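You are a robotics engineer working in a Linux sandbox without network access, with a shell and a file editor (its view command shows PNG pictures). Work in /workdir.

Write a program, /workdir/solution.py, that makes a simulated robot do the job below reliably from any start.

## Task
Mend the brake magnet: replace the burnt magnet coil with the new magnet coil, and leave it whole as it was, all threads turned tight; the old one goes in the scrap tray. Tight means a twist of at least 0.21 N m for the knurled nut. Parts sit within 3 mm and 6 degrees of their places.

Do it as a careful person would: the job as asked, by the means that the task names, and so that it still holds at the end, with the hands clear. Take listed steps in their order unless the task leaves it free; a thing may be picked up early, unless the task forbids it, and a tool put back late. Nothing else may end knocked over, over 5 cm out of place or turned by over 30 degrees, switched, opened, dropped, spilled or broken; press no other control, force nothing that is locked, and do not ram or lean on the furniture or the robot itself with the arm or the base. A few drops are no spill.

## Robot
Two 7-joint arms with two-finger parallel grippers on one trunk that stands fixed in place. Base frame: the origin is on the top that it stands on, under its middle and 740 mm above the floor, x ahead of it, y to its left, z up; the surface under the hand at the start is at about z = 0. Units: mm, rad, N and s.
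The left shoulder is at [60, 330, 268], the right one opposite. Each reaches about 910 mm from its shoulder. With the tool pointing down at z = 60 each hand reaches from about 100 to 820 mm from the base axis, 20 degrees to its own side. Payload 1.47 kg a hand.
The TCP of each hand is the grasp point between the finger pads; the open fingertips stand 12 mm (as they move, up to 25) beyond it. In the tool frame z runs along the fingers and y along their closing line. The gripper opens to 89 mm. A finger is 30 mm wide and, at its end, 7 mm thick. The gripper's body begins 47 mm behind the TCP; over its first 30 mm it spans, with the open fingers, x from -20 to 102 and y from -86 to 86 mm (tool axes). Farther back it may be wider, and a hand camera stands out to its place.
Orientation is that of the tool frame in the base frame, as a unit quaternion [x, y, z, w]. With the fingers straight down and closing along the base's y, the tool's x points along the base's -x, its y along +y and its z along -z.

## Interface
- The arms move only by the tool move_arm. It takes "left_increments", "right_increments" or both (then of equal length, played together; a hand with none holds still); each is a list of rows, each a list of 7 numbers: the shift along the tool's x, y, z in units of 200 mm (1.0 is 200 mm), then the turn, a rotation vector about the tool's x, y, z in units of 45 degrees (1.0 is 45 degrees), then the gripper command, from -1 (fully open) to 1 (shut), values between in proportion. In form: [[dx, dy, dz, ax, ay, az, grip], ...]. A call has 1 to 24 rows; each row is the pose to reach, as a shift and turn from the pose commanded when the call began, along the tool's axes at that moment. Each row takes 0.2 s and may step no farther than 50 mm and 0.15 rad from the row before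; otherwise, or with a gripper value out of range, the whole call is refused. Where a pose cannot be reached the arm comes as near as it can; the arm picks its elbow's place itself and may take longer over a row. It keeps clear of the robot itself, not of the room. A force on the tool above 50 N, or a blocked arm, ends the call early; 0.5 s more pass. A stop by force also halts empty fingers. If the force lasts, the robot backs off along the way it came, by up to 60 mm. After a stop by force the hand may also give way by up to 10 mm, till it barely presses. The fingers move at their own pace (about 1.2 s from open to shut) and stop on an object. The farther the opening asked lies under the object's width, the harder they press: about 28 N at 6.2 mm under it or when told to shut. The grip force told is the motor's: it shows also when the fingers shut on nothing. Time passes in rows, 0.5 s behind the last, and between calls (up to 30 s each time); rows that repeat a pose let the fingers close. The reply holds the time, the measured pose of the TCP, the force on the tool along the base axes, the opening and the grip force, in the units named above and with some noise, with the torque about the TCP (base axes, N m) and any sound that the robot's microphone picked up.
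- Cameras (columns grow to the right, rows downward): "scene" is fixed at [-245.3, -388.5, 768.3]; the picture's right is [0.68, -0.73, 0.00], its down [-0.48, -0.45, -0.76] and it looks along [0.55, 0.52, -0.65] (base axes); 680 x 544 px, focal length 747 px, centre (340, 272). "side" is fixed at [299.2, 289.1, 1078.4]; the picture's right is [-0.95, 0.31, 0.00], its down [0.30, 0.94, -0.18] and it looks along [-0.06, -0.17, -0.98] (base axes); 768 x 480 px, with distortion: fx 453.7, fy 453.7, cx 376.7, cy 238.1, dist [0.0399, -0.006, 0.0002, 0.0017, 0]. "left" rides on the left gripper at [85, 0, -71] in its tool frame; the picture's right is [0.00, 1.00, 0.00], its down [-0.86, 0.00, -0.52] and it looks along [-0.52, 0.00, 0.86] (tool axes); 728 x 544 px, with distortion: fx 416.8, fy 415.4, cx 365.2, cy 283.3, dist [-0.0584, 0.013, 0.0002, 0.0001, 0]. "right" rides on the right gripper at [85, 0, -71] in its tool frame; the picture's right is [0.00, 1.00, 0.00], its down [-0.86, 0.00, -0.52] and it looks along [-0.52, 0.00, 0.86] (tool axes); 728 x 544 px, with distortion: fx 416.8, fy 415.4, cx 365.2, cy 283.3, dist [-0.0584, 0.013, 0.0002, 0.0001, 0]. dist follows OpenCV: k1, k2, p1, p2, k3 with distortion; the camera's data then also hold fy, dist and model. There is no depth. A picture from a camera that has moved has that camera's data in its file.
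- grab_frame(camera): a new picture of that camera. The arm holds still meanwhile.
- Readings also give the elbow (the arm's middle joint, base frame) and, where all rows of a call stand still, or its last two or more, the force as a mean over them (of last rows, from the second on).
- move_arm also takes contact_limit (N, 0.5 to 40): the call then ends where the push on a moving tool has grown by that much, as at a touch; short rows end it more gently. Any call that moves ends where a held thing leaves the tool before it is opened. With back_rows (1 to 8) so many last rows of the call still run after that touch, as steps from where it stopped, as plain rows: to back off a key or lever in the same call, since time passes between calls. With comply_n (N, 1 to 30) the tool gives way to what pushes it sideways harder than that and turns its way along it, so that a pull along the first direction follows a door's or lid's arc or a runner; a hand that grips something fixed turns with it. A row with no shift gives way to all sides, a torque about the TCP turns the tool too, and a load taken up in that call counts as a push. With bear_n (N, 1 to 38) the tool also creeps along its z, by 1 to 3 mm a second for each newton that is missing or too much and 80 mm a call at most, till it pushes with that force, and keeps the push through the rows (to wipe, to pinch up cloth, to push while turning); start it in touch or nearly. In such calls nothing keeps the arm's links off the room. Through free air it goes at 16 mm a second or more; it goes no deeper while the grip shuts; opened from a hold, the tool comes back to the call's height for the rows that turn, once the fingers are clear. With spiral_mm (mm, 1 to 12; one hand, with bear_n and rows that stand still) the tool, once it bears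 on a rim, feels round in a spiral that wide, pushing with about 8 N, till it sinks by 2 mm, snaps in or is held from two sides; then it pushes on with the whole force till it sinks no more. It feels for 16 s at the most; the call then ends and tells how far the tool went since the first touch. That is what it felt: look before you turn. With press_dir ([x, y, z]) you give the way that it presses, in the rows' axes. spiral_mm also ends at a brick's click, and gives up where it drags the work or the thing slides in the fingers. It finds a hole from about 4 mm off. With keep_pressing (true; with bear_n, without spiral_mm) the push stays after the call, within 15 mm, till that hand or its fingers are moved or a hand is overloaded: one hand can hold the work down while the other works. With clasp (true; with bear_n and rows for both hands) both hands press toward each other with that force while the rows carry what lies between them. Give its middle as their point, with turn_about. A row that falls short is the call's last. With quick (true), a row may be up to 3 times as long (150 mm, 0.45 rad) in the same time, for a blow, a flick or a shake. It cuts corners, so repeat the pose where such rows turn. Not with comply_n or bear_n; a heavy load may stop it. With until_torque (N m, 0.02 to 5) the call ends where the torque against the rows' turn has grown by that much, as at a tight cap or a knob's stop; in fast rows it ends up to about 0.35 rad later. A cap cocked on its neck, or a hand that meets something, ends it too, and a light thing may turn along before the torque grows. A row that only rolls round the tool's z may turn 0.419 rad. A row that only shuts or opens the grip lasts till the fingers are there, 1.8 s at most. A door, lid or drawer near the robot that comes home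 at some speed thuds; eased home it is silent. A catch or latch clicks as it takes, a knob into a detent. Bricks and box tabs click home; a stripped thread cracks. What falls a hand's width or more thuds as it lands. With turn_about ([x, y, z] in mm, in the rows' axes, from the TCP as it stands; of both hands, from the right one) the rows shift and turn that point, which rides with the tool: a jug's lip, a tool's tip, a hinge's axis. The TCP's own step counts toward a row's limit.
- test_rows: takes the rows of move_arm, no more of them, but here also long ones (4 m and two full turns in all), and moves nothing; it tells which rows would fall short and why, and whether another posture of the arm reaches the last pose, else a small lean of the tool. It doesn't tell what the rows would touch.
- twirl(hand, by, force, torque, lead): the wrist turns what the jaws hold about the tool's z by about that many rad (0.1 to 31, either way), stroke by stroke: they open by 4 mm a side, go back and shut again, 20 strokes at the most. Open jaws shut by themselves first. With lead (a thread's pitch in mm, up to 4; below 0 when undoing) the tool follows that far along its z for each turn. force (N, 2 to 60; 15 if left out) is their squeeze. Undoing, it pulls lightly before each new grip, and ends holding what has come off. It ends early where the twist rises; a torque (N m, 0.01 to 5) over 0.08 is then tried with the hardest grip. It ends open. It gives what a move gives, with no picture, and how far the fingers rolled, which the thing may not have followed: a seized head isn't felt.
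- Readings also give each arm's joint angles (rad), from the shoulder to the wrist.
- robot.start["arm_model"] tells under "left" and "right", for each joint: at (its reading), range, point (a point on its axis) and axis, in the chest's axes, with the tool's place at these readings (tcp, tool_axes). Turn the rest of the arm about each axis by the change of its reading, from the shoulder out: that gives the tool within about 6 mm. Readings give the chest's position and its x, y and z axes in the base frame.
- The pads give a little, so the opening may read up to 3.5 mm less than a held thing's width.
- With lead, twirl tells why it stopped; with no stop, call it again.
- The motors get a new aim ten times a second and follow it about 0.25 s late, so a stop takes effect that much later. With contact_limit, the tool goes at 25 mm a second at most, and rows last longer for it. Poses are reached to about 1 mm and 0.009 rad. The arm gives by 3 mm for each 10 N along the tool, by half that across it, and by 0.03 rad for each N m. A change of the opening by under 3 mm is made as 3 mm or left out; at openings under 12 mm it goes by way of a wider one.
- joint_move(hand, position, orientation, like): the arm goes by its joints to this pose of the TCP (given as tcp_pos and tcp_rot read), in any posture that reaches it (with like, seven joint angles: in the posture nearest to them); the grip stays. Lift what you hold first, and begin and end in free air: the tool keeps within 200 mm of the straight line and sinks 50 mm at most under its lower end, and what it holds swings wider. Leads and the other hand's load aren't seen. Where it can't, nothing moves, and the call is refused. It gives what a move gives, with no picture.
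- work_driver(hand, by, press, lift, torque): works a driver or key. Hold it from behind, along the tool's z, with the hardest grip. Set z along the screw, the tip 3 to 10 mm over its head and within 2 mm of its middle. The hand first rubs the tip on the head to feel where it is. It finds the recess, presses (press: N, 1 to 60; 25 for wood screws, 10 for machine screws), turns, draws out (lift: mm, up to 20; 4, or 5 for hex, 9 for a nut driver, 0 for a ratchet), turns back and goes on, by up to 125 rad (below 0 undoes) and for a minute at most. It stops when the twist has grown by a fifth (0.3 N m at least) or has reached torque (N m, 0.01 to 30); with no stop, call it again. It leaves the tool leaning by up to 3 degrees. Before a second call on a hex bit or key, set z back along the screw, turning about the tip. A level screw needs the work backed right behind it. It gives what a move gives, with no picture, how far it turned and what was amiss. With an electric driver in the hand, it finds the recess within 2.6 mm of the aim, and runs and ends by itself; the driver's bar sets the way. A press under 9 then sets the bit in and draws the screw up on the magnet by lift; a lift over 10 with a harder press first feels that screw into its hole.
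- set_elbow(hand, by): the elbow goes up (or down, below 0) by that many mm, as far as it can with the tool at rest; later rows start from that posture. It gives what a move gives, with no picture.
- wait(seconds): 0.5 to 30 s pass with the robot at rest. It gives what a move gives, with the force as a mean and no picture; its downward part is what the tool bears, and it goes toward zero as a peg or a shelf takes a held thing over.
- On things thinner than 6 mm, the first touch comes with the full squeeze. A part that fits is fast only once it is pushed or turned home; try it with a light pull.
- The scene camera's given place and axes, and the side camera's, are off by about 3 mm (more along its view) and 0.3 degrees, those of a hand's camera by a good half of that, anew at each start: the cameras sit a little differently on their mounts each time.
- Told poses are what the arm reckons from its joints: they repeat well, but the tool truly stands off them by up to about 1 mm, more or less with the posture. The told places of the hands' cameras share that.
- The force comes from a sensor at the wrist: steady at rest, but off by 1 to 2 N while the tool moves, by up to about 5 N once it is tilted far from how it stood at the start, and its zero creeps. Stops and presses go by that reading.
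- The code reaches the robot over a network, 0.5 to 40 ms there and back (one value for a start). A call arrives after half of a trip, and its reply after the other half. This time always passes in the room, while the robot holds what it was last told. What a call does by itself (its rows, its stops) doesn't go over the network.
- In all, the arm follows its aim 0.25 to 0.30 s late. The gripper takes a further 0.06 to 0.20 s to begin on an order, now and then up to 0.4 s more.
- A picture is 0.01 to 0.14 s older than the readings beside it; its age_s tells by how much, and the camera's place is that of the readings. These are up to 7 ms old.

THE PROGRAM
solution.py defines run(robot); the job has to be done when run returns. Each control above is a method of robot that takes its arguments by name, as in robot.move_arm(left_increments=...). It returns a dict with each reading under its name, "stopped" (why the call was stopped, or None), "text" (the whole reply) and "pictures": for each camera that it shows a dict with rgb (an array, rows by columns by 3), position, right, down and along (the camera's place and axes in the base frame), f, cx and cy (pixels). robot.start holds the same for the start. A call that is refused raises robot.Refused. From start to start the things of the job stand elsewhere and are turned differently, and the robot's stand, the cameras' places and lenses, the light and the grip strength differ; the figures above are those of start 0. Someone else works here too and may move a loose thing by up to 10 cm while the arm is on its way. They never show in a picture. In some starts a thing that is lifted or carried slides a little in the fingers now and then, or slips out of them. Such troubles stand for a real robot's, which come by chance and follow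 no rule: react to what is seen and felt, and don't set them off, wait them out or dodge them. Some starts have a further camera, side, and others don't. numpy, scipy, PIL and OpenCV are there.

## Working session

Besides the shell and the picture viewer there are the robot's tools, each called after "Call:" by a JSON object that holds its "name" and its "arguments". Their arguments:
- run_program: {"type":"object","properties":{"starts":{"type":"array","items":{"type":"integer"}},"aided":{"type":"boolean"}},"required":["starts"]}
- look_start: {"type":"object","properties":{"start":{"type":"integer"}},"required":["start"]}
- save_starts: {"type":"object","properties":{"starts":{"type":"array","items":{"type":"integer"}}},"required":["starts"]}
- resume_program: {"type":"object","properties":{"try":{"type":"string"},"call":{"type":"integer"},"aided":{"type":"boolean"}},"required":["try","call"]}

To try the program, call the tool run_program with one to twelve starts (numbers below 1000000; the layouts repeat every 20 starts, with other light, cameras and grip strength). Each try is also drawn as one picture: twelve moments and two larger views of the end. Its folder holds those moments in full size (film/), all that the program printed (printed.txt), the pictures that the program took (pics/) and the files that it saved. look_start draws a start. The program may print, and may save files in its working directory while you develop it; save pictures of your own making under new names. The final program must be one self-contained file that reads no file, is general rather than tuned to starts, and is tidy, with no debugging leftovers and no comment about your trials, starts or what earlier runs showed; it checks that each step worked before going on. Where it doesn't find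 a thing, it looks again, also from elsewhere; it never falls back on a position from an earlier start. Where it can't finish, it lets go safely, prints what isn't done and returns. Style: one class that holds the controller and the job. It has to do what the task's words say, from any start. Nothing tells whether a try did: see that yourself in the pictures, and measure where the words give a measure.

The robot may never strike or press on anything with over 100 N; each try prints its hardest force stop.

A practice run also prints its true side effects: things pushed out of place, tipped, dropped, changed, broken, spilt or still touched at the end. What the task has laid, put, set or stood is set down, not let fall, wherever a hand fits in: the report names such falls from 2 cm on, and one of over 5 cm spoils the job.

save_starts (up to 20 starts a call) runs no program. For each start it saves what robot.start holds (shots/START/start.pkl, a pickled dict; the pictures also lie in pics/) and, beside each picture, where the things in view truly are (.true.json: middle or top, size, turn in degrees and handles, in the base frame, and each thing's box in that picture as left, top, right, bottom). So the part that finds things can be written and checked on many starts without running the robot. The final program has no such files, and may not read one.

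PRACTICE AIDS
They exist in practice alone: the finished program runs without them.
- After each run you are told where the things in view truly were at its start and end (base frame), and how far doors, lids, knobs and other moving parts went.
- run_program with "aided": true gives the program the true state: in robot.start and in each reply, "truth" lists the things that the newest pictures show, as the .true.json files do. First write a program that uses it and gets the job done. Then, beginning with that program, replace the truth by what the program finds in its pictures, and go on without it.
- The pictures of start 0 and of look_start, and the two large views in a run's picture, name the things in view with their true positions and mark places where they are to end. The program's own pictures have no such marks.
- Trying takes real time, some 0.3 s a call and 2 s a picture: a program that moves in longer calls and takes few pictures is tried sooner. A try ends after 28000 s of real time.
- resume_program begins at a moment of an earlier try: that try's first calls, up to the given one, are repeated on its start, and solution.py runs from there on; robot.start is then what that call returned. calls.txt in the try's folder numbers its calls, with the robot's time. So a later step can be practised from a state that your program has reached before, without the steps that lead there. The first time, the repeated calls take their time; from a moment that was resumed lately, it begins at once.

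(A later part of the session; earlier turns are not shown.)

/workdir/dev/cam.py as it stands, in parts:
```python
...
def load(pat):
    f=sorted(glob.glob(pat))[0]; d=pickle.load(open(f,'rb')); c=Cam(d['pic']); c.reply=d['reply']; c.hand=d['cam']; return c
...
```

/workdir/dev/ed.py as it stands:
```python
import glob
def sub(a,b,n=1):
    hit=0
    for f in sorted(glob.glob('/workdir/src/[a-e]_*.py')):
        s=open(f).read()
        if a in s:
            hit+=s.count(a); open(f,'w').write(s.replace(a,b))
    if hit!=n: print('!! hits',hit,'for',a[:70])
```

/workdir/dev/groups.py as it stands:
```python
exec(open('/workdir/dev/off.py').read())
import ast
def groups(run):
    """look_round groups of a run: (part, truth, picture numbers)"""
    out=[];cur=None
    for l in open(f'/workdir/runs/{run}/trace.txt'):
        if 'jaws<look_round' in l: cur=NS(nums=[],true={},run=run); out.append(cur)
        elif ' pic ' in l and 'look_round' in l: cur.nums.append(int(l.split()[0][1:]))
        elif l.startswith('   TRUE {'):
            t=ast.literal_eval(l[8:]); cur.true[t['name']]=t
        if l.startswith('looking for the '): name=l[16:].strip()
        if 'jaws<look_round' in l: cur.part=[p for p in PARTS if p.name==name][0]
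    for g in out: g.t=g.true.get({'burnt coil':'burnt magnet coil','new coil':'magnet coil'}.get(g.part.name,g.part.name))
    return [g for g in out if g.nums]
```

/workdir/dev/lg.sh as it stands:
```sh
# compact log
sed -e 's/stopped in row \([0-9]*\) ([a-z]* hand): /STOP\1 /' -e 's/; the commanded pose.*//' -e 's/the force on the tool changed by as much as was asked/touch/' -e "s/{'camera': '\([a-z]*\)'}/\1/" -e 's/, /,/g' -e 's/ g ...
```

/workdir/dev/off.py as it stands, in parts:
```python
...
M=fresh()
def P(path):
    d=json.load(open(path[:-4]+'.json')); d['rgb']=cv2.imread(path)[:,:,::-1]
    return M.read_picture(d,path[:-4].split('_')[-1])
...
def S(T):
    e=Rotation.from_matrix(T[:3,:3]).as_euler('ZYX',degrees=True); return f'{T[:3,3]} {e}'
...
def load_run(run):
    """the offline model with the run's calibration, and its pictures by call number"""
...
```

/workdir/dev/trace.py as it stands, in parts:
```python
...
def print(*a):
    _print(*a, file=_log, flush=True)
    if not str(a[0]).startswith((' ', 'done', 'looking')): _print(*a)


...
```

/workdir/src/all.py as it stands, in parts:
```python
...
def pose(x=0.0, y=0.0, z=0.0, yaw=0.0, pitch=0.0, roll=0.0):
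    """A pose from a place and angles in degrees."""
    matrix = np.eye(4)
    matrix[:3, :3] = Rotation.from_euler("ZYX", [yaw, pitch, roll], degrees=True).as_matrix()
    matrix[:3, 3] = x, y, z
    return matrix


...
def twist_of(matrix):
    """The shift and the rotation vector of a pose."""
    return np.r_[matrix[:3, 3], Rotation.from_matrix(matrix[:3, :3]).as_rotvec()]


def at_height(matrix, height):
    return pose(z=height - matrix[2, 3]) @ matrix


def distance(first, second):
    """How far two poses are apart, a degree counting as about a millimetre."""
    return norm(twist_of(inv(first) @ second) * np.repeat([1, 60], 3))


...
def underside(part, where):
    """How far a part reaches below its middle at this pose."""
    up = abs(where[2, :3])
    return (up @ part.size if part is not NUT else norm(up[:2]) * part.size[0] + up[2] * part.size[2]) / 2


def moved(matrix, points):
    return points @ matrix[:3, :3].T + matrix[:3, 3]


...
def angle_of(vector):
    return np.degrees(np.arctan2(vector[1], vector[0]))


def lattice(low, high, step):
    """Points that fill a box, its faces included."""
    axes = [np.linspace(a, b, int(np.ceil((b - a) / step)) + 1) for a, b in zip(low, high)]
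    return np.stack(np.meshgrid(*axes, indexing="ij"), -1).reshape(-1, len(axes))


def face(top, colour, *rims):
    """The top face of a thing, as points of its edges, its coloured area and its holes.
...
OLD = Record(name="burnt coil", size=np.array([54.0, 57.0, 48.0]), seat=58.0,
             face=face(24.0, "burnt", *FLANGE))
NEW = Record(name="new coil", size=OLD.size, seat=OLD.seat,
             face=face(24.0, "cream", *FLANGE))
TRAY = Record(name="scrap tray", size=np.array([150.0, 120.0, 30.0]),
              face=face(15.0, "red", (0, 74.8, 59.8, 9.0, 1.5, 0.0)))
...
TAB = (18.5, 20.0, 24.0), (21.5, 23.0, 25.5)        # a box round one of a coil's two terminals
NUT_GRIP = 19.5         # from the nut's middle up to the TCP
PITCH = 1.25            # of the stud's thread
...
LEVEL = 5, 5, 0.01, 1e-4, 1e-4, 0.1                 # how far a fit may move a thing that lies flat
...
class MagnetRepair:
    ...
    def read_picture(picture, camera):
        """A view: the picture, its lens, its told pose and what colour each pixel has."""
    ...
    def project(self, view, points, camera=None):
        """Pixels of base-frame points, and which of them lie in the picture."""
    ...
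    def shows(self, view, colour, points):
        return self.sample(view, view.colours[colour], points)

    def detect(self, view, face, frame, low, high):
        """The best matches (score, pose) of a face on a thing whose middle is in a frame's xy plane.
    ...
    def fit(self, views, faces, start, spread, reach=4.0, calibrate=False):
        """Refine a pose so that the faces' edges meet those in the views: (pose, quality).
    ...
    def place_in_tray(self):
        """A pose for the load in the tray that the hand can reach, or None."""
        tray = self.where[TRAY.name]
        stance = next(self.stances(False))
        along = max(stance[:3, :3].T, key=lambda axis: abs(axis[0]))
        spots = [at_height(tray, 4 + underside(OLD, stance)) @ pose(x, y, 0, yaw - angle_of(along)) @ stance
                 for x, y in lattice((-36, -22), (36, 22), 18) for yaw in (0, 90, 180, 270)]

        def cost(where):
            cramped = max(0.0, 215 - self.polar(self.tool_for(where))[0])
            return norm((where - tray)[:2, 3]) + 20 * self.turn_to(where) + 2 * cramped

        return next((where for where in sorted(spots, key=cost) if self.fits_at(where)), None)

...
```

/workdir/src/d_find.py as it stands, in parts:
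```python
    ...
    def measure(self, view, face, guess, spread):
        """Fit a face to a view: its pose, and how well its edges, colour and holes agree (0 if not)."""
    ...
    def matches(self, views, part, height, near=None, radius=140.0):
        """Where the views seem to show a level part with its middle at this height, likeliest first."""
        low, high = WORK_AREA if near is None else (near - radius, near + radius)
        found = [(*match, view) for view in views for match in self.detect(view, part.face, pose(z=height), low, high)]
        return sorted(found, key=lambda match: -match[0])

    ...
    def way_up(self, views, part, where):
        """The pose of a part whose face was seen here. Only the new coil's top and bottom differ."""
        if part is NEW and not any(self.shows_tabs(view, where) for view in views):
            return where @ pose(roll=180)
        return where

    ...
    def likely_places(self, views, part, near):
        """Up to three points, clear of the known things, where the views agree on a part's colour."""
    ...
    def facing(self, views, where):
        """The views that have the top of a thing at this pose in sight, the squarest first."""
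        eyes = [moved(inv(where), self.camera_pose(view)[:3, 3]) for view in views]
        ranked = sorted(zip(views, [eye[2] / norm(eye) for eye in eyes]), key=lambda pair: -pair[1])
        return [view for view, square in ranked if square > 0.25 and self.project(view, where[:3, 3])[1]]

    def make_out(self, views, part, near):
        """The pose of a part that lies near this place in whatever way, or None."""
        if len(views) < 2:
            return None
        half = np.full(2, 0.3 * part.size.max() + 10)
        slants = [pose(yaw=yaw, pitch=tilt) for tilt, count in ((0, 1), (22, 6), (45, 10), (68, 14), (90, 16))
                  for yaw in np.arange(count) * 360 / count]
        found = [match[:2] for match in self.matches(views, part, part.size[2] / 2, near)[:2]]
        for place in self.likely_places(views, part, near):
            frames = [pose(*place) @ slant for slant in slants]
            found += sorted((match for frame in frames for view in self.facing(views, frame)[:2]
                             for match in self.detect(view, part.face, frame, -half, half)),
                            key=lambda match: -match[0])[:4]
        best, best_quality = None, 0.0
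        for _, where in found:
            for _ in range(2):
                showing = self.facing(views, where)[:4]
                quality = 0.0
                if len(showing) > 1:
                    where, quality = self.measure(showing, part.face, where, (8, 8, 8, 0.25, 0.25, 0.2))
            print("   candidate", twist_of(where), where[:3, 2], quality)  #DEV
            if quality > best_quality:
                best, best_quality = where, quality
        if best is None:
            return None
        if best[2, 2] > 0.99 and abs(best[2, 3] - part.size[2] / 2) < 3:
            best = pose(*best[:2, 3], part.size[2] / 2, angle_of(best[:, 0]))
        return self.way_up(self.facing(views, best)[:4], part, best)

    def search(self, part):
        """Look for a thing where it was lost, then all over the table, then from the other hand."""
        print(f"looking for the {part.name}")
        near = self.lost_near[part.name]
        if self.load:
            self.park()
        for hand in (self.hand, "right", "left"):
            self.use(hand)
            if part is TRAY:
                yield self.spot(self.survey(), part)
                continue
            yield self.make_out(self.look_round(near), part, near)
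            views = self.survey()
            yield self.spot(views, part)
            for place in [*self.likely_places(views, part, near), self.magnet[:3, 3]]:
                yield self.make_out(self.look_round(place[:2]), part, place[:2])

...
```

```bash
cd /workdir && cat > /tmp/e1.py <<'E'
import sys; sys.path.insert(0,'/workdir/dev')
from ed import sub
s=open('/workdir/src/d_find.py').read()
a=s.index('    def make_out('); b=s.index('    def search(')
new='''    def guesses(self, views, part, near):
        """Rough poses of a part near this place: level on the table or on its seat, then at any slant."""
        for height in (part.size[2] / 2, part.seat):
            yield from (match[1] for match in self.matches(views, part, height, near)[:3])
        half = np.full(2, 0.3 * part.size.max() + 10)
        slants = [pose(yaw=yaw, pitch=tilt) for tilt, count in ((0, 1), (22, 6), (45, 10), (68, 14), (90, 16))
                  for yaw in np.arange(count) * 360 / count]
        for place in self.likely_places(views, part, near):
            found = [match for frame in pose(*place) @ slants for view in self.facing(views, frame)[:2]
                     for match in self.detect(view, part.face, frame, -half, half)]
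            yield from (match[1] for match in sorted(found, key=lambda match: -match[0])[:4])

    def refine(self, views, part, where, spread):
        """Fit a part to the views together; returns its pose and how well the best three bear it out."""
        for _ in range(2):
            showing = self.facing(views, where)[:4]
            if len(showing) < 2:
                return where, 0.0
            where = self.fit(showing, [(part.face, np.eye(4))], where, spread)[0]
        fits = [self.measure(view, part.face, where, np.multiply(LEVEL, 0.25)) for view in self.facing(views, where)]
        scores = sorted(quality / (1 + (distance(where, seen) / 3) ** 4) for seen, quality in fits)
        return where, sum(scores[-3:]) / min(3, len(views))

    def at_rest(self, part, where):
        """The level pose on its seat, in the tray or on the table that is close to this one, if any."""
        tray, height = self.where[TRAY.name], part.size[2] / 2
        if norm((where - self.magnet)[:2, 3]) < 5:
            height = part.seat
        elif tray is not None and np.all(abs((inv(tray) @ where)[:2, 3]) < TRAY.size[:2] / 2):
            height += TRAY_FLOOR
        if where[2, 2] > 0.95 and abs(where[2, 3] - height) < 8:
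            return pose(*where[:2, 3], height, angle_of(where[:, 0]))
        return None

    def make_out(self, views, part, near):
        """The pose of a part that lies near this place in whatever way, or None."""
        best, best_score = None, 0.25
        for guess in self.guesses(views, part, near) if len(views) > 1 else ():
            where, score = self.refine(views, part, guess, (8, 8, 8, 0.25, 0.25, 0.2))
            print("   candidate", twist_of(where)[:3], where[:3, 2], round(score, 2))  #DEV
            level = self.at_rest(part, where)
            if level is not None:
                level, level_score = self.refine(views, part, level, LEVEL)
                print("       level", twist_of(level)[:3], round(level_score, 2))  #DEV
                if 1.15 * level_score > score:
                    where, score = level, 1.15 * level_score
            if score > best_score:
                best, best_score = where, score
            if score > 0.55:
                break
        return None if best is None else self.way_up(self.facing(views, best)[:4], part, best)

'''
open('/workdir/src/d_find.py','w').write(s[:a]+new+s[b:])
sub('''NUT_GRIP = 19.5''','''TRAY_FLOOR = 4.0
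NUT_GRIP = 19.5''')
sub('at_height(tray, 4 + underside(OLD, stance))','at_height(tray, TRAY_FLOOR + underside(OLD, stance))')
E
python3 /tmp/e1.py
cat > dev/t_make.py <<'E'
exec(open('/workdir/dev/groups.py').read())
import time
runs=sys.argv[1:]
for run in runs:
    idx=load_run(run)
    for g in groups(run):
        views=[P(idx[n][0]) for n in g.nums]
        if g.t is None: print(run,g.part.name,'no truth'); continue
        near=np.array(g.t['centre'][:2])+np.array([25,-20])
        t=time.time(); w=M.make_out(views,g.part,near)
        print(run,g.part.name,len(views),g.t['centre'],g.t['yaw'],g.t['tilt'],'=>',None if w is None else S(w),f'{time.time()-t:.1f}s',flush=True)
E
python3 dev/t_make.py 018_start4 020_start0 020_start1 020_start10 020_start11 020_start12 020_start2 020_start8
```

```text
   candidate [392.75 -42.46   4.68] [-0.09 -0.06  0.99] 0.79
       level [392.07 -43.07   7.  ] 0.8
018_start4 knurled nut 6 [391.0, -43.0, 7.0] 82.0 0 => [392.07 -43.07   7.  ] [ 4.87  0.   -0.  ] 1.3s
   candidate [445.08 -29.97   7.3 ] [ 0.   -0.01  1.  ] 0.78
       level [445.18 -30.34   8.  ] 0.74
020_start0 keeper bar 6 [446.0, -30.0, 8.0] -96.0 0 => [445.18 -30.34   8.  ] [83.51  0.   -0.  ] 4.6s
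   candidate [307.67 118.49   7.31] [ 0.03 -0.    1.  ] 0.82
       level [307.89 118.59   8.  ] 0.81
020_start1 keeper bar 6 [308.0, 119.0, 8.0] -90.0 0 => [307.89 118.59   8.  ] [89.24 -0.   -0.  ] 4.4s
   candidate [ 418.98 -298.95    4.18] [ 0.04 -0.08  1.  ] 0.56
       level [ 419.05 -299.74    8.  ] 0.53
020_start10 keeper bar 6 [418.0, -300.0, 8.0] -136.0 0 => [ 419.05 -299.74    8.  ] [44.37  0.    0.  ] 4.4s
   candidate [268.86 -49.15   9.97] [-0.58  0.23  0.78] 0.0
   candidate [317.89 110.39   9.65] [ 0.05 -0.08  1.  ] 0.0
       level [320.69 109.98   8.  ] 0.0
   candidate [278.29 -21.12   7.68] [ 0.13 -0.05  0.99] 0.03
       level [279.38 -21.27   8.  ] 0.03
   candidate [145.16  49.88  94.2 ] [-0.01  0.    1.  ] 0.5
       level [145.13  49.79  94.  ] 0.5
020_start11 keeper bar 6 [145.0, 50.0, 94.0] -90.0 0 => [145.13  49.79  94.  ] [90.39  0.   -0.  ] 9.8s
   candidate [188.42 187.65   5.9 ] [-0.06 -0.04  1.  ] 0.0
       level [188.74 183.76   8.  ] 0.0
   candidate [199.98 134.81  13.03] [-0.18 -0.01  0.98] 0.0
       level [200.61 134.08   8.  ] 0.0
   candidate [157.36 125.66   9.48] [ 0.09 -0.09  0.99] 0.0
       level [157.84 127.08   8.  ] 0.0
   candidate [196.39 148.99  94.26] [-0.02 -0.01  1.  ] 0.62
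       level [196.34 149.02  94.  ] 0.63
020_start12 keeper bar 6 [195.0, 149.0, 94.0] -90.0 0 => [196.34 149.02  94.  ] [89.72 -0.   -0.  ] 10.2s
   candidate [188.02 187.66   6.88] [-0.17 -0.04  0.99] 0.0
       level [188.5  183.91   8.  ] 0.0
   candidate [199.64 134.48  15.61] [-0.32  0.02  0.95] 0.0
   candidate [236.99 171.16  11.66] [-0.17  0.01  0.99] 0.0
       level [235.84 172.33   8.  ] 0.0
   candidate [195.54 149.06  94.36] [-0.01 -0.    1.  ] 0.6
       level [195.63 149.08  94.  ] 0.62
020_start12 keeper bar 6 [195.0, 150.0, 94.0] -90.0 0 => [195.63 149.08  94.  ] [89.85 -0.   -0.  ] 8.6s
   candidate [310.04 310.42  24.32] [-0.    0.01  1.  ] 0.87
       level [310.09 310.73  24.  ] 0.84
020_start12 new coil 2 [309.0, 311.0, 24.0] 94.0 0 => [310.09 310.73  24.  ] [93.32  0.   -0.  ] 1.0s
   candidate [ 84.52 184.39  23.65] [-0.  0.  1.] 0.95
       level [ 84.68 184.52  23.99] 0.95
020_start2 new coil 4 [85.0, 186.0, 24.0] 154.0 0 => [ 84.68 184.52  23.99] [154.12   0.     0.  ] 2.0s
   candidate [ 84.74 185.67  23.83] [0. 0. 1.] 0.95
       level [ 84.84 185.6   24.  ] 0.95
020_start2 new coil 6 [85.0, 186.0, 24.0] 154.0 0 => [ 84.84 185.6   24.  ] [154.14  -0.     0.  ] 2.9s
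   candidate [269.8  221.26  23.95] [ 0. -0.  1.] 0.97
       level [269.99 221.23  24.  ] 0.97
020_start2 new coil 6 [270.0, 222.0, 24.0] 135.0 0 => [269.99 221.23  24.  ] [134.89  -0.    -0.  ] 3.6s
   candidate [157.34 -41.45   8.07] [-0.05 -0.01  1.  ] 0.0
       level [157.46 -41.28   8.  ] 0.0
   candidate [158.28   9.66   5.75] [0.02 0.06 1.  ] 0.0
       level [157.61  10.14   8.  ] 0.0
   candidate [94.24 22.68 10.65] [-0.19  0.04  0.98] 0.0
       level [95.61 23.23  8.  ] 0.0
   candidate [144.55  49.52  95.68] [-0.05  0.01  1.  ] 0.48
       level [144.6   49.8   94.01] 0.45
   candidate [144.15  50.82  95.99] [-0.01  0.    1.  ] 0.5
       level [143.58  49.73  94.01] 0.53
020_start8 keeper bar 6 [145.0, 50.0, 94.0] -91.0 0 => [143.58  49.73  94.01] [89.2  0.  -0. ] 11.5s
   candidate [157.11 -41.49   7.25] [-0. -0.  1.] 0.0
       level [156.94 -41.74   8.  ] 0.0
   candidate [158.66  11.15   3.7 ] [-0.15  0.1   0.98] 0.0
       level [158.36  12.41   8.  ] 0.0
   candidate [180.48  76.79   5.92] [0.14 0.03 0.99] 0.0
       level [181.43  77.16   8.  ] 0.0
   candidate [144.14  49.91  95.73] [-0.01  0.    1.  ] 0.55
       level [144.27  49.45  94.01] 0.49
020_start8 keeper bar 6 [145.0, 50.0, 94.0] -91.0 0 => [144.27  49.45  94.01] [89.14  0.   -0.  ] 11.0s
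```

```bash
cd /workdir && python3 dev/t_make.py 017_start0 017_start12 017_start2 017_start8 017_start5 2>&1 | cut -c1-200
```

```text
   candidate [ 419.65 -190.9    23.8 ] [-0.01 -0.03  1.  ] 0.88
       level [ 419.03 -191.41   24.  ] 0.88
017_start0 burnt coil 6 [420.0, -191.0, 24.0] -135.0 0 => [ 419.03 -191.41   24.  ] [45.3  0.  -0. ] 3.2s
   candidate [ 389.1  -244.86   25.84] [-0.01 -0.    1.  ] 0.85
       level [ 388.78 -244.71   24.01] 0.75
017_start0 burnt coil 6 [389.0, -245.0, 24.0] -85.0 0 => [ 388.78 -244.71   24.01] [95.14 -0.   -0.  ] 3.1s
   candidate [ 414.77 -189.47   24.01] [0. 0. 1.] 0.88
       level [ 415.44 -189.35   24.  ] 0.87
017_start0 burnt coil 6 [416.0, -190.0, 24.0] -45.0 0 => [ 415.44 -189.35   24.  ] [134.67  -0.    -0.  ] 3.0s
   candidate [ 417.48 -188.59   23.88] [0.01 0.   1.  ] 0.87
       level [ 418.18 -188.74   24.  ] 0.87
017_start0 burnt coil 6 [419.0, -189.0, 24.0] -45.0 0 => [ 418.18 -188.74   24.  ] [134.54  -0.    -0.  ] 4.1s
   candidate [ 421.59 -176.65   25.65] [-0.   -0.01  1.  ] 0.88
       level [ 421.26 -177.3    24.01] 0.8
017_start0 burnt coil 6 [421.0, -177.0, 24.0] -47.0 0 => [ 421.26 -177.3    24.01] [133.13   0.     0.  ] 3.2s
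   candidate [ 349.9  -102.46   23.74] [ 0.01 -0.01  1.  ] 0.88
       level [ 350.03 -102.71   24.  ] 0.87
017_start12 burnt coil 6 [351.0, -103.0, 24.0] -87.0 180 => [ 350.03 -102.71   24.  ] [92.52 -0.    0.  ] 2.8s
   candidate [ 337.63 -119.03   26.95] [0.02 0.01 1.  ] 0.74
       level [ 339.78 -118.29   24.  ] 0.85
017_start12 burnt coil 6 [338.0, -118.0, 24.0] 0.0 180 => [ 339.78 -118.29   24.  ] [ 0.04 -0.    0.  ] 2.8s
   candidate [ 409.57 -217.33   24.45] [-0.01 -0.02  1.  ] 0.85
       level [ 409.44 -217.81   24.  ] 0.83
017_start12 burnt coil 6 [410.0, -218.0, 24.0] 47.0 180 => [ 409.44 -217.81   24.  ] [46.57 -0.    0.  ] 3.0s
   candidate [283.96 -44.13  24.73] [-0.   -0.01  1.  ] 0.88
       level [283.97 -44.8   24.01] 0.88
017_start2 burnt coil 6 [284.0, -43.0, 24.0] 78.0 0 => [283.97 -44.8   24.01] [77.56 -0.   -0.  ] 2.9s
017_start2 burnt coil 1 [304.0, -255.0, 24.0] 177.0 0 => None 0.0s
   candidate [332.17 -61.75  23.75] [ 0.01 -0.01  1.  ] 0.87
       level [332.3  -61.88  24.  ] 0.86
017_start2 burnt coil 6 [332.0, -62.0, 24.0] -155.0 180 => [332.3  -61.88  24.  ] [25.41  0.    0.  ] 3.0s
   candidate [367.84 110.47  23.42] [-0.1   0.    0.99] 0.0
       level [366.27 110.71  24.  ] 0.0
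   candidate [367.83 110.46  23.43] [-0.1  -0.    0.99] 0.0
       level [366.27 110.71  24.  ] 0.0
   candidate [344.54 116.32  57.31] [0.02 0.   1.  ] 0.0
   candidate [366.6  109.91  29.32] [ 0.48 -0.88 -0.01] 0.28
   candidate [359.7  113.    31.26] [-0.09  0.05  0.99] 0.0
       level [363.08 112.55  24.  ] 0.0
   candidate [372.89 113.92  41.87] [-0.73  0.01  0.68] 0.0
   candidate [364.26 113.3   35.34] [-0.39 -0.04  0.92] 0.0
   candidate [366.6  109.91  29.32] [ 0.48 -0.88 -0.01] 0.28
   candidate [344.63 113.08  57.89] [0.2  0.27 0.94] 0.0
   candidate [363.16  81.43  57.24] [ 0.35 -0.02  0.94] 0.0
   candidate [341.57 103.57  65.52] [0.23 0.61 0.76] 0.0
   candidate [366.59 109.91  29.33] [ 0.48 -0.88 -0.01] 0.28
   candidate [361.57 107.41  19.43] [ 0.51 -0.45  0.73] 0.09
   candidate [361.09 127.61  42.78] [ 0.27 -0.91  0.31] 0.0
   candidate [365.74 116.53  20.84] [ 0.32 -0.73  0.6 ] 0.08
017_start2 burnt coil 6 [367.0, 109.0, 29.0] -151.0 90 => [366.59 109.91  29.33] [28.64 -0.47 90.37] 36.6s
   candidate [ 349.41 -288.61   24.29] [-0.  0.  1.] 0.89
       level [ 349.58 -288.42   24.  ] 0.9
017_start2 burnt coil 6 [350.0, -288.0, 24.0] 66.0 180 => [ 349.58 -288.42   24.  ] [66.41 -0.   -0.  ] 2.8s
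   candidate [327.02 -90.98  10.82] [-0.06  0.02  1.  ] 0.68
       level [327.31 -90.6    8.01] 0.7
017_start8 keeper bar 6 [328.0, -90.0, 8.0] -89.0 0 => [327.31 -90.6    8.01] [90.51 -0.    0.  ] 3.3s
   candidate [ 260.93 -216.16   19.  ] [-0.02  0.02  1.  ] 0.57
       level [ 262.2  -217.16   24.  ] 0.6
017_start8 burnt coil 4 [260.0, -216.0, 24.0] 118.0 0 => [ 262.2  -217.16   24.  ] [117.15  -0.    -0.  ] 2.1s
   candidate [313.38 212.7   23.87] [-0. -0.  1.] 0.77
       level [313.34 212.66  24.  ] 0.78
017_start8 burnt coil 6 [314.0, 214.0, 24.0] -85.0 0 => [313.34 212.66  24.  ] [94.72 -0.    0.  ] 2.7s
   candidate [ 308.3  -250.34   26.6 ] [ 0.03 -0.01  1.  ] 0.75
       level [ 309.43 -250.75   24.  ] 0.8
017_start8 burnt coil 6 [311.0, -250.0, 24.0] -90.0 0 => [ 309.43 -250.75   24.  ] [90.92 -0.   -0.  ] 2.8s
   candidate [ 310.63 -248.82   19.85] [ 0.05 -0.01  1.  ] 0.58
       level [ 314.   -248.36   24.  ] 0.62
017_start8 burnt coil 4 [312.0, -247.0, 24.0] -45.0 0 => [ 314.   -248.36   24.  ] [134.37  -0.     0.  ] 2.3s
   candidate [ 279.02 -287.96   26.32] [-0.05 -0.04  1.  ] 0.73
       level [ 277.44 -288.97   24.  ] 0.78
017_start5 burnt coil 6 [279.0, -291.0, 24.0] 84.0 0 => [ 277.44 -288.97   24.  ] [83.66 -0.   -0.  ] 2.9s
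```

```bash
cd /workdir && sh dev/lg.sh runs/020_start2 170 | awk '/^  \.1(2[5-9]|[3-9][0-9]) |^  \.2[0-3][0-9] |^[a-z]/' | grep -v 'test reachable<look_from' | cut -c1-175 | sed -n 1,110p; cat dev/x_elbow.py
```

```text
done: find the magnet,the new coil and the tray
done: take the nut off
done: take the keeper bar off
  .125 249s r slide<let_go<set_down<scrap_old_coil n5 p=[207.7,-184.6,169.9] yaw=90.5 t=1 F=[-0.1,-0.3,-0.2] Tz=0.0 w=70.8 q3=-0.2
  .127 250s r travel<look_from<look_at<find_tray n2 p=[200.3,-201.3,215.0] yaw=88.4 t=0 F=[0.0,-0.2,-0.1] Tz=-0.01 w=70.8 q3=-0.2
  .128 pic right picture<look_from<look_at<find_tray
done: put the burnt coil in the scrap tray
  .130 252s r jaws<approach<pick<fetch n1 p=[200.3,-201.4,214.9] yaw=88.4 t=0 F=[-0.1,-0.2,-0.3] Tz=-0.01 w=70.8 q3=-0.2
  .131 256s r travel<approach<pick<fetch n16 p=[181.3,202.0,170.3] yaw=-9.1 t=0 F=[0.3,0.1,0.2] Tz=0.01 w=70.8 q3=0.3
  .132 pic right picture<approach<pick<fetch
  .133 257s r travel<approach<pick<fetch n1 p=[184.2,197.8,169.5] yaw=-9.1 t=0 F=[-0.1,-0.3,-0.2] Tz=0.0 w=70.8 q3=0.3
  .134 263s r slide<pick<fetch<bring_over_stud n22 p=[184.1,197.9,40.4] yaw=-9.1 t=0 F=[-0.1,-0.2,-0.2] Tz=0.0 w=70.8 q3=0.3
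  .135 265s r jaws<pick<fetch<bring_over_stud n1 p=[184.3,197.8,40.2] yaw=-9.1 t=0 F=[-0.1,-0.2,-0.2] Tz=0.0 w=0.0 q3=0.3
  .136 266s r jaws<pick<fetch<bring_over_stud n1 p=[184.3,197.8,40.1] yaw=-9.1 t=0 F=[0.1,-0.2,-0.2] Tz=0.0 w=71.3 q3=0.3
  .137 268s r slide<pick<fetch<bring_over_stud n7 p=[183.4,197.7,170.2] yaw=-9.1 t=0 F=[-0.2,-0.3,0.0] Tz=-0.01 w=71.3 q3=0.3
trying again: the new coil was missed
  .138 270s r jaws<stand_clear n1 p=[183.4,197.8,170.2] yaw=-9.1 t=0 F=[-0.1,-0.2,-0.1] Tz=-0.01 w=85.2 q3=0.3
looking for the new coil
  .139 271s r jaws<look_round<search<locate n1 p=[183.4,197.8,170.1] yaw=-9.1 t=0 F=[-0.1,-0.2,-0.1] Tz=-0.01 w=88.8 q3=0.3
  .141 273s r travel<look_from<look_round<search n9 p=[204.4,130.5,229.8] yaw=-73.4 t=0 F=[0.0,-0.9,-0.4] Tz=-0.01 w=88.8 q3=0.2
  .142 pic right picture<look_from<look_round<search
  .144 276s r travel<look_from<look_round<search n10 p=[251.7,182.4,230.0] yaw=-13.3 t=0 F=[0.0,-0.3,0.1] Tz=-0.01 w=88.8 q3=0.3
  .145 pic right picture<look_from<look_round<search
  .147 278s r travel<look_from<look_round<search n8 p=[231.3,249.1,230.4] yaw=46.9 t=0 F=[-0.2,-0.2,0.3] Tz=0.0 w=88.8 q3=0.4
  .148 pic right picture<look_from<look_round<search
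  .150 280s r travel<look_from<look_round<search n8 p=[164.8,264.2,229.6] yaw=105.5 t=0 F=[0.0,-0.3,-0.1] Tz=-0.01 w=88.8 q3=0.6
  .151 pic right picture<look_from<look_round<search
  .156 test reachable<choose_grip<approach<pick (row 1: the arm would meet the other arm; short by 65.0 mm and 0.419 rad; another posture of the arm reaches the last po
  .157 test reachable<choose_grip<approach<pick (row 1: the arm would meet the other arm; short by 31.0 mm and 0.559 rad; another posture of the arm reaches the last po
  .158 test reachable<choose_grip<approach<pick (row 1: the arm would meet the other arm; short by 63.0 mm and 0.367 rad; another posture of the arm reaches the last po
  .159 test reachable<choose_grip<approach<pick (row 1: the arm would meet the other arm; short by 48.0 mm and 0.384 rad; no clear posture reaches the last pose from he
  .160 test reachable<choose_grip<approach<pick (row 1: the arm would meet the other arm; short by 81.0 mm and 0.384 rad; another posture of the arm reaches the last po
  .161 test reachable<choose_grip<approach<pick (row 1: the arm would meet the other arm; short by 73.0 mm and 0.436 rad; no clear posture reaches the last pose from he
  .162 test reachable<choose_grip<approach<pick (row 1: the arm would meet the other arm; short by 32.0 mm and 0.611 rad; another posture of the arm reaches the last po
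  .163 test reachable<choose_grip<approach<pick (row 1: the arm would meet the other arm; short by 61.0 mm and 0.436 rad; another posture of the arm reaches the last po
  .164 test reachable<choose_grip<approach<pick (row 1: the arm would meet the other arm; short by 63.0 mm and 0.367 rad; another posture of the arm reaches the last po
  .165 test reachable<choose_grip<approach<pick (row 1: the arm would meet the other arm; short by 36.0 mm and 0.576 rad; no clear posture reaches the last pose from he
  .166 test reachable<choose_grip<approach<pick (row 1: the arm would meet the other arm; short by 65.0 mm and 0.419 rad; another posture of the arm reaches the last po
  .167 303s r slide<rise_to<swing_to<use n7 p=[165.0,264.4,364.1] yaw=105.3 t=0 F=[0.0,-0.2,-0.2] Tz=-0.01 w=88.8 q3=0.6
  .168 307s r swing_to<use<choose_grip<approach n0 p=[190.8,-686.5,375.0] yaw=-69.9 t=0 F=[-0.1,-0.1,0.0] Tz=0.0 w=88.8 q3=0.0
  .169 310s l swing_to<use<choose_grip<approach n0 p=[329.2,62.1,375.5] yaw=-45.2 t=0 F=[0.1,-0.3,0.2] Tz=-0.01 w=88.8 q3=0.7
  .170 test reachable<choose_grip<approach<pick (row 5: joint 2,4 at its end (1 is at the shoulder); short by 44.0 mm and 0.0 rad; another posture of the arm reaches t
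  .171 test reachable<choose_grip<approach<pick (row 7: joint 2,4 at its end (1 is at the shoulder); short by 44.0 mm and 0.0 rad; another posture of the arm reaches t
  .172 test reachable<choose_grip<approach<pick (row 5: joint 2,4 at its end (1 is at the shoulder); short by 44.0 mm and 0.0 rad; another posture of the arm reaches t
  .174 312s l jaws<approach<pick<fetch n1 p=[328.5,61.3,375.3] yaw=-45.2 t=0 F=[0.0,-0.3,0.1] Tz=-0.01 w=67.9 q3=0.7
  .175 316s l travel<approach<pick<fetch n16 p=[66.7,148.1,169.9] yaw=244.4 t=15 F=[0.1,-0.7,0.4] Tz=0.01 w=67.9 q3=0.8
  .176 pic left picture<approach<pick<fetch
trying again: the new coil is not where it was
  .177 318s l jaws<stand_clear n1 p=[66.7,148.0,170.1] yaw=244.4 t=15 F=[-0.1,-0.6,0.1] Tz=0.0 w=82.1 q3=0.8
looking for the new coil
  .178 318s l jaws<look_round<search<locate n1 p=[66.7,148.0,170.0] yaw=244.4 t=15 F=[0.0,-0.6,0.1] Tz=0.0 w=88.8 q3=0.8
  .181 323s l travel<look_from<look_round<search n17 p=[71.0,198.2,300.8] yaw=129.6 t=0 F=[0.2,-0.4,0.1] Tz=-0.01 w=88.8 q3=-0.0
  .182 pic left picture<look_from<look_round<search
  .184 325s l travel<look_from<look_round<search n8 p=[15.3,172.0,229.4] yaw=189.9 t=0 F=[0.1,-0.3,0.3] Tz=-0.01 w=88.8 q3=0.3
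  .185 pic left picture<look_from<look_round<search
  .187 327s l travel<look_from<look_round<search n8 p=[59.4,117.4,229.8] yaw=249.5 t=0 F=[0.1,-0.6,0.1] Tz=-0.01 w=88.8 q3=0.5
  .188 pic left picture<look_from<look_round<search
  .190 330s l travel<look_from<look_round<search n8 p=[128.5,129.9,229.7] yaw=-50.6 t=0 F=[0.0,-0.6,0.1] Tz=-0.01 w=88.8 q3=0.6
  .191 pic left picture<look_from<look_round<search
  .193 332s l travel<look_from<look_round<search n8 p=[153.0,196.0,229.5] yaw=9.8 t=0 F=[-0.1,-0.4,0.0] Tz=-0.02 w=88.8 q3=0.5
  .194 pic left picture<look_from<look_round<search
  .197 335s l travel<look_from<look_round<search n8 p=[91.2,202.5,300.0] yaw=69.8 t=0 F=[0.1,-0.4,0.2] Tz=-0.02 w=88.8 q3=0.2
  .198 pic left picture<look_from<look_round<search
  .199 359s l slide<rise_to<swing_to<use n4 p=[91.0,203.1,365.2] yaw=69.6 t=0 F=[-0.1,-0.1,0.0] Tz=-0.01 w=88.8 q3=0.2
  .200 361s l swing_to<use<choose_grip<approach n0 p=[189.3,687.3,374.7] yaw=69.9 t=0 F=[0.1,-0.4,0.2] Tz=0.0 w=88.8 q3=-0.9
  .201 364s r swing_to<use<choose_grip<approach n0 p=[329.1,-60.6,375.1] yaw=44.9 t=0 F=[-0.1,0.3,0.3] Tz=-0.02 w=88.8 q3=0.1
  .202 test reachable<choose_grip<approach<pick (row 4: the arm would meet the other arm; short by 87.0 mm and 0.0 rad; another posture of the arm reaches the last pose
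  .203 test reachable<choose_grip<approach<pick (row 4: the arm would meet the other arm; short by 45.0 mm and 0.0 rad; another posture of the arm reaches the last pose
  .204 test reachable<choose_grip<approach<pick (row 3: the arm would meet the other arm; short by 17.0 mm and 0.017 rad; another posture of the arm reaches the last po
  .205 test reachable<choose_grip<approach<pick (row 3: the arm would meet the other arm; short by 28.0 mm and 0.035 rad; no clear posture reaches the last pose from he
  .207 366s r jaws<approach<pick<fetch n1 p=[328.6,-61.3,375.3] yaw=45.0 t=0 F=[0.0,0.0,0.0] Tz=-0.02 w=67.9 q3=0.1
  .208 370s r travel<approach<pick<fetch n12 p=[67.7,150.5,171.4] yaw=64.2 t=15 F=[0.2,0.0,0.4] Tz=-0.01 w=67.9 q3=0.6
  .209 pic right picture<approach<pick<fetch
  .210 372s r travel<approach<pick<fetch n1 p=[66.6,149.7,170.6] yaw=64.3 t=15 F=[0.1,-0.2,0.4] Tz=-0.01 w=67.9 q3=0.6
  .211 378s r slide<pick<fetch<bring_over_stud n23 p=[83.0,181.1,40.5] yaw=64.1 t=15 F=[0.3,-0.1,0.3] Tz=-0.02 w=67.9 q3=0.4
  .212 380s r jaws<pick<fetch<bring_over_stud n1 p=[82.6,181.0,40.5] yaw=64.2 t=15 F=[0.3,-1.5,1.8] Tz=-0.02 w=54.0 q3=0.4
  .213 382s r slide<pick<fetch<bring_over_stud n10 p=[66.9,149.0,170.0] yaw=64.2 t=15 F=[0.4,-0.1,-3.2] Tz=-0.01 w=54.0 q3=0.6
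  .215 385s r travel<set_down<park<fetch n11 p=[266.9,217.0,96.3] yaw=44.9 t=15 F=[0.3,0.0,-3.1] Tz=-0.01 w=54.0 q3=0.4
  .216 pic right picture<see_in_hand<regauge<set_down
  .217 386s r travel<set_down<park<fetch n1 p=[265.8,217.4,96.3] yaw=45.0 t=17 F=[0.3,-0.1,-3.3] Tz=-0.01 w=54.0 q3=0.3
  .218 389s r slide<lower<set_down<park n9 p=[266.8,217.4,55.8] yaw=45.0 t=17 F=[0.5,-0.4,-3.2] Tz=0.0 w=54.0 q3=0.3
  .219 391s r slide<lower<set_down<park n13 p=[266.4,217.8,41.2] yaw=44.9 t=17 F=[0.3,-0.3,-2.3] Tz=0.0 w=54.0 q3=0.3 STOP10 touch
  .220 392s r jaws<let_go<set_down<park n1 p=[266.4,217.8,41.2] yaw=44.9 t=17 F=[0.2,-0.2,0.1] Tz=-0.01 w=67.7 q3=0.3
  .221 394s r slide<let_go<set_down<park n6 p=[239.3,189.6,169.6] yaw=44.9 t=17 F=[0.3,-0.2,0.2] Tz=0.0 w=67.7 q3=0.4
  .223 397s r jaws<approach<pick<fetch n1 p=[239.4,189.7,169.4] yaw=44.9 t=17 F=[0.2,-0.1,0.2] Tz=0.0 w=70.3 q3=0.4
  .224 400s r travel<approach<pick<fetch n15 p=[269.9,220.3,170.3] yaw=135.1 t=0 F=[-0.2,-0.1,0.1] Tz=-0.01 w=70.3 q3=0.6
  .225 pic right picture<approach<pick<fetch
  .226 401s r travel<approach<pick<fetch n1 p=[270.2,221.6,170.0] yaw=135.0 t=0 F=[-0.1,0.0,0.1] Tz=-0.03 w=70.3 q3=0.6
  .227 407s r slide<pick<fetch<bring_over_stud n22 p=[270.6,221.3,40.2] yaw=135.0 t=0 F=[-0.1,-0.2,-0.2] Tz=-0.02 w=70.3 q3=0.5
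  .228 409s r jaws<pick<fetch<bring_over_stud n1 p=[270.8,221.5,40.2] yaw=135.0 t=0 F=[1.1,-2.5,0.6] Tz=-0.03 w=56.9 q3=0.5
  .229 411s r slide<pick<fetch<bring_over_stud n10 p=[270.8,221.1,108.8] yaw=134.9 t=0 F=[0.1,-0.2,0.0] Tz=-0.01 w=23.3 q3=0.6 STOP6 the held thing left the tool
trying again: the new coil slipped out of the fingers
  .230 412s r jaws<stand_clear n1 p=[270.4,220.9,108.7] yaw=134.9 t=0 F=[0.0,-0.2,0.1] Tz=-0.02 w=37.7 q3=0.6
  .231 413s r slide<rise_to<stand_clear n4 p=[270.4,221.0,170.2] yaw=134.9 t=0 F=[0.0,-0.2,0.0] Tz=-0.02 w=37.7 q3=0.6
looking for the new coil
  .232 415s r jaws<look_round<search<locate n1 p=[270.6,221.0,170.0] yaw=134.9 t=0 F=[-0.1,-0.2,-0.1] Tz=-0.02 w=88.3 q3=0.6
  .234 418s r travel<look_from<look_round<search n11 p=[216.1,176.7,230.1] yaw=219.3 t=0 F=[-0.3,-0.3,0.1] Tz=-0.02 w=88.3 q3=1.0
  .235 pic right picture<look_from<look_round<search
  .237 420s r travel<look_from<look_round<search n8 p=[205.9,246.0,229.6] yaw=158.6 t=0 F=[0.1,-0.1,0.4] Tz=-0.02 w=88.3 q3=0.7
  .238 pic right picture<look_from<look_round<search
done: put the new coil on the core
done: put the keeper bar back
the nut took a twist of 0.37 N m
done: screw the nut on tight

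def run(robot):
    m=_make(robot); m.hand='left'; m.use('right')
    m.strange[:]=False
    def show(t): _print(t,m.reading('joint angles'),m.reading('elbow'),m.reading('tcp_pos'),m.reply['time_s'])
    def elb(by):
        m.reply=robot.set_elbow(hand='right',by=by); show(f' elbow {by}'); _print('   ',[l for l in m.reply['text'].split('\n') if not l.startswith(('left','right_','chest','time','truth','stops'))])
    def go(x,y,z,yaw):
        m.travel(pose(x,y,z,yaw,roll=180)); show(f'go {x} {y} {z} {yaw}')
    go(250,0,345,190); go(240,190,345,212); go(270,200,345,90);go(350,190,345,10);go(260,130,345,-40);go(380,-80,345,0);go(270,-110,345,90)
    go(246,0,170,140); go(246,0,170,-38); go(248,170,170,135);go(246,0,170,90)
    elb(200); elb(200)
    go(248,170,170,135);  elb(200); go(246,0,170,90); elb(200); go(200,-200,170,0); elb(200); go(150,100,170,100); elb(200); go(330,-330,200,0); elb(200)
    go(150,100,170,100);go(160,-170,170,60);elb(200)
```

```bash
cd /workdir && cat > /tmp/t.py <<'E'
exec(open('/workdir/dev/groups.py').read())
idx=load_run('020_start2')
v=P(idx[176][0]); print(idx[176])
near=np.array([85,186.])
for sc,g,_ in M.matches([v],NEW,24,near)[:4]:
    w,q=M.measure(v,NEW.face,g,LEVEL); print(sc,S(g),S(w),q,M.last)
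    rim = NEW.face.points[:, :2] + 15 * NEW.face.normals[:, :2]
    print(M.shows(v,'table',moved(at_height(w, 0.0), np.c_[rim, np.zeros(len(rim))])).mean())
cv2.imwrite('/workdir/view/m.png',cv2.imread(idx[176][0]))
E
python3 /tmp/t.py; grep -h elbow runs/022_start10/printed.txt | cut -c1-170 | head -30
```

```text
('/workdir/runs/020_start2/pics/207_left.png', 'picture<approach<pick<fetch')
0.8480339050292969 [ 84.5 185.5  24. ] [151.61   0.     0.  ] [ 85.24 185.49  24.  ] [154.21   0.     0.  ] 0.8892543284658271 (np.float64(0.9030193464826922), np.float64(0.9853333333333333), np.float64(0.9847566742944317))
0.0875
 elbow 200 [ 1.31 -0.24 -0.25  2.46 -0.07  0.91 -0.46] [  67.9 -352.   564.9] [246.1   0.2 170.1] 43.5
 elbow 200 [ 1.32 -0.24 -0.25  2.46 -0.07  0.91 -0.45] [  67.9 -352.   564.9] [246.1   0.3 170.2] 44.3
 elbow 200 [ 1.35  0.27 -0.15  1.88  0.05  1.   -1.18] [  96.  -206.8  537.1] [248.4 170.2 169.7] 46.9
 elbow 200 [ 1.26 -0.23 -0.2   2.46 -0.05  0.91 -0.47] [  63.9 -350.1  565. ] [246.3   0.4 169.9] 49.4
 elbow 200 [ 0.79 -1.09 -0.04  2.98 -0.04  1.25  0.78] [-104.2 -498.   451. ] [ 200.2 -200.   170.3] 53.2
 elbow 200 [ 1.35 -0.02  0.02  2.24 -0.    0.93 -0.38] [  68.9 -286.1  562. ] [149.6 100.7 169.8] 57.2
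 elbow 200 [ 0.39 -0.74 -0.34  2.71 -0.26  1.15  0.24] [ -81.9 -406.9  517.9] [ 329.8 -329.7  199.8] 61.7
 elbow 200 [ 0.99 -1.1   0.02  2.98  0.02  1.26 -0.06] [ -72.  -527.   447.1] [ 159.9 -170.7  170.8] 69.7
```

View /workdir/view/m.png

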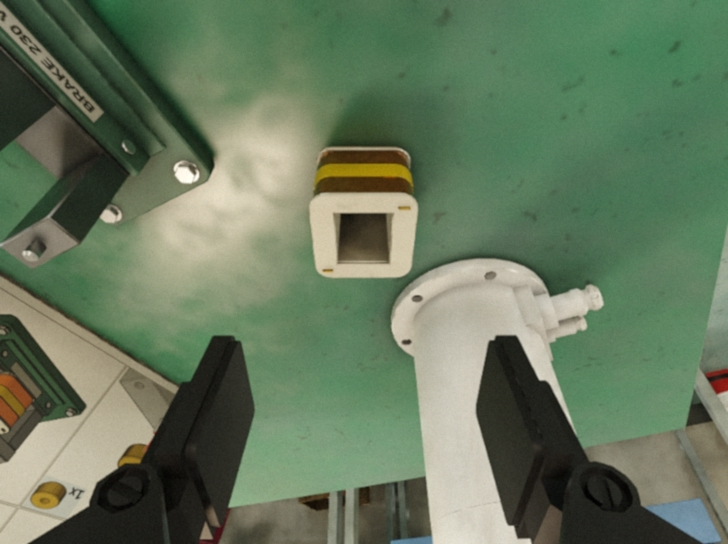

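```bash
cd /workdir && cat > /tmp/t.py <<'E'
exec(open('/workdir/dev/groups.py').read())
idx=load_run('020_start2')
v=P(idx[176][0])
im=cv2.imread(idx[176][0]); m=im.copy(); m[v.colours['table']]=(255,0,255)
cv2.imwrite('/workdir/view/m.png',m)
for (x,y) in ((450,180),(450,100),(600,100),(300,350),(260,220),(650,300),(380,400)):
    r,g,b=v.tones[y-3:y+3,x-3:x+3].mean((0,1)); print(x,y,im[y,x,::-1],round(g-r,2),round(g-b,2),round((g-b)/(g-r),2))
# table colour over all starts and cameras
for s in range(20):
    st=pickle.load(open(f'/workdir/shots/{s}/start.pkl','rb')); out=[]
    for cam,p in st['pictures'].items():
        v=M.read_picture(p,cam); r,g,b=cv2.split(v.tones); cool=g-r; warm=g-b
        pts=lattice((150,-450,0),(550,450,0),10); pix,ins=M.project(v,pts); c,rw=pix[ins].round().astype(int).T
        k=(cool[rw,c]>0.2)&(g[rw,c]>4.2)
        ratio=(warm[rw,c]/cool[rw,c])[k]
        out.append(f'{cam} {np.percentile(ratio,[3,50,97]).round(2) if len(ratio) else None}')
    print(s,*out)
E
python3 /tmp/t.py
```

```text
450 180 [ 94 119  91] 0.24 0.26 1.08
450 100 [ 86 117  86] 0.3 0.28 0.91
600 100 [ 84 132  96] 0.42 0.31 0.73
300 350 [ 99 132  98] 0.27 0.29 1.08
260 220 [192 188 160] -0.02 0.15 -6.4
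650 300 [ 87 126  93] 0.33 0.29 0.85
380 400 [ 99 137  99] 0.3 0.3 1.0
0 scene [0.42 0.58 0.92] right [0.41 0.53 0.82] left [0.44 0.53 0.82] side [0.43 0.49 0.7 ]
1 scene [0.48 0.57 0.86] right [0.66 0.85 1.25] left [0.48 0.57 0.97] side [0.53 0.64 1.01]
2 scene [0.68 0.86 1.39] right [0.66 0.79 1.17] left [0.69 0.89 1.44] side [0.67 0.82 1.35]
3 scene [0.35 0.58 0.84] right [0.44 0.62 0.86] left [0.41 0.47 0.72] side [0.36 0.44 0.61]
4 scene [0.59 0.73 1.04] right [0.56 0.68 0.92] left [0.47 0.59 0.93] side [0.47 0.6  0.96]
5 scene [0.41 0.55 0.85] right [0.41 0.5  0.74] left [0.4  0.49 0.72] side [0.46 0.57 0.89]
6 scene [0.43 0.56 0.82] right [0.39 0.52 0.75] left [0.53 0.62 0.94] side [0.32 0.4  0.6 ]
7 scene [0.53 0.86 1.19] right [0.47 0.58 0.87] left [0.47 0.57 0.92] side [0.48 0.57 0.94]
8 scene [0.67 0.81 1.25] right [0.56 0.74 1.2 ] left [0.57 0.66 1.05] side [0.61 0.72 1.21]
9 scene [0.36 0.45 0.73] right [0.48 0.62 1.02] left [0.23 0.29 0.43] side [0.32 0.43 0.77]
10 scene [0.55 0.68 0.98] right [0.64 0.82 1.28] left [0.52 0.74 1.1 ] side [0.48 0.67 1.01]
11 scene [0.35 0.42 0.58] right [0.59 0.81 1.12] left [0.45 0.57 1.14] side [0.44 0.56 1.  ]
12 scene [0.48 0.68 1.07] right [0.46 0.63 1.02] left [0.58 0.72 1.13] side [0.44 0.58 0.83]
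13 scene [0.56 0.75 1.17] right [0.51 0.63 0.92] left [0.42 0.54 0.78] side [0.45 0.56 0.79]
14 scene [0.47 0.55 0.82] right [0.32 0.39 0.61] left [0.47 0.55 0.8 ] side [0.47 0.57 0.89]
15 scene [0.39 0.61 0.94] right [0.42 0.5  0.84] left [0.46 0.53 0.74] side [0.36 0.45 0.67]
16 scene [0.55 0.69 0.97] right [0.51 0.61 1.06] left [0.55 0.65 1.06] side [0.43 0.5  0.79]
17 scene [0.34 0.42 0.6 ] right [0.46 0.6  0.91] left [0.37 0.47 0.73] side [0.4  0.48 0.78]
18 scene [0.5  0.59 0.81] right [0.58 0.71 1.08] left [0.52 0.66 1.09] side [0.42 0.49 0.7 ]
19 scene [0.47 0.54 0.78] right [0.47 0.56 0.81] left [0.56 0.7  1.05] side [0.46 0.59 0.89]/tmp/t.py:15: RuntimeWarning: divide by zero encountered in divide
  ratio=(warm[rw,c]/cool[rw,c])[k]
```

View /workdir/view/m.png

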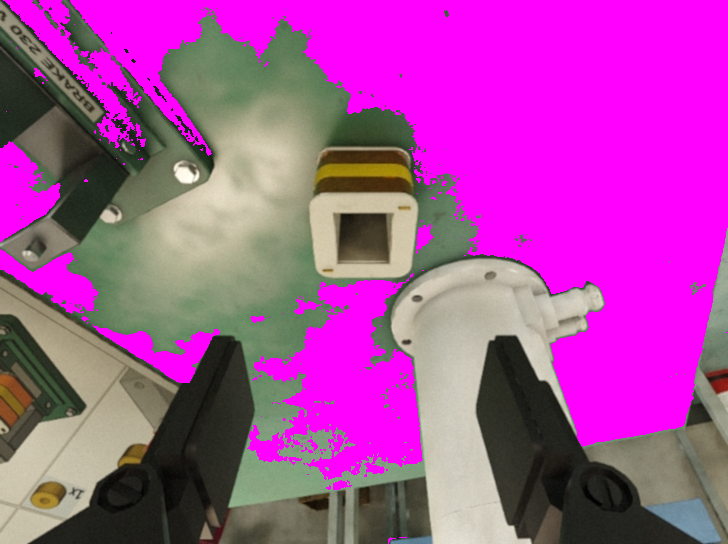

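Call:
{"name": "save_starts", "arguments": {"starts": [100,101,102,103,104,105,106,107,108,109,110,111,112,113,114,115,116,117,118,119]}}

```text
shots/100: start.pkl, pics/000_scene.true.json, pics/000_right.true.json, pics/000_left.true.json, pics/000_side.true.json
shots/101: start.pkl, pics/000_scene.true.json, pics/000_right.true.json, pics/000_left.true.json, pics/000_side.true.json
shots/102: start.pkl, pics/000_scene.true.json, pics/000_right.true.json, pics/000_left.true.json, pics/000_side.true.json
shots/103: start.pkl, pics/000_scene.true.json, pics/000_right.true.json, pics/000_left.true.json, pics/000_side.true.json
shots/104: start.pkl, pics/000_scene.true.json, pics/000_right.true.json, pics/000_left.true.json, pics/000_side.true.json
shots/105: start.pkl, pics/000_scene.true.json, pics/000_right.true.json, pics/000_left.true.json, pics/000_side.true.json
shots/106: start.pkl, pics/000_scene.true.json, pics/000_right.true.json, pics/000_left.true.json, pics/000_side.true.json
shots/107: start.pkl, pics/000_scene.true.json, pics/000_right.true.json, pics/000_left.true.json, pics/000_side.true.json
shots/108: start.pkl, pics/000_scene.true.json, pics/000_right.true.json, pics/000_left.true.json, pics/000_side.true.json
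shots/109: start.pkl, pics/000_scene.true.json, pics/000_right.true.json, pics/000_left.true.json, pics/000_side.true.json
shots/110: start.pkl, pics/000_scene.true.json, pics/000_right.true.json, pics/000_left.true.json, pics/000_side.true.json
shots/111: start.pkl, pics/000_scene.true.json, pics/000_right.true.json, pics/000_left.true.json, pics/000_side.true.json
shots/112: start.pkl, pics/000_scene.true.json, pics/000_right.true.json, pics/000_left.true.json, pics/000_side.true.json
shots/113: start.pkl, pics/000_scene.true.json, pics/000_right.true.json, pics/000_left.true.json, pics/000_side.true.json
shots/114: start.pkl, pics/000_scene.true.json, pics/000_right.true.json, pics/000_left.true.json, pics/000_side.true.json
shots/115: start.pkl, pics/000_scene.true.json, pics/000_right.true.json, pics/000_left.true.json, pics/000_side.true.json
shots/116: start.pkl, pics/000_scene.true.json, pics/000_right.true.json, pics/000_left.true.json, pics/000_side.true.json
shots/117: start.pkl, pics/000_scene.true.json, pics/000_right.true.json, pics/000_left.true.json, pics/000_side.true.json
shots/118: start.pkl, pics/000_scene.true.json, pics/000_right.true.json, pics/000_left.true.json, pics/000_side.true.json
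shots/119: start.pkl, pics/000_scene.true.json, pics/000_right.true.json, pics/000_left.true.json, pics/000_side.true.json
```

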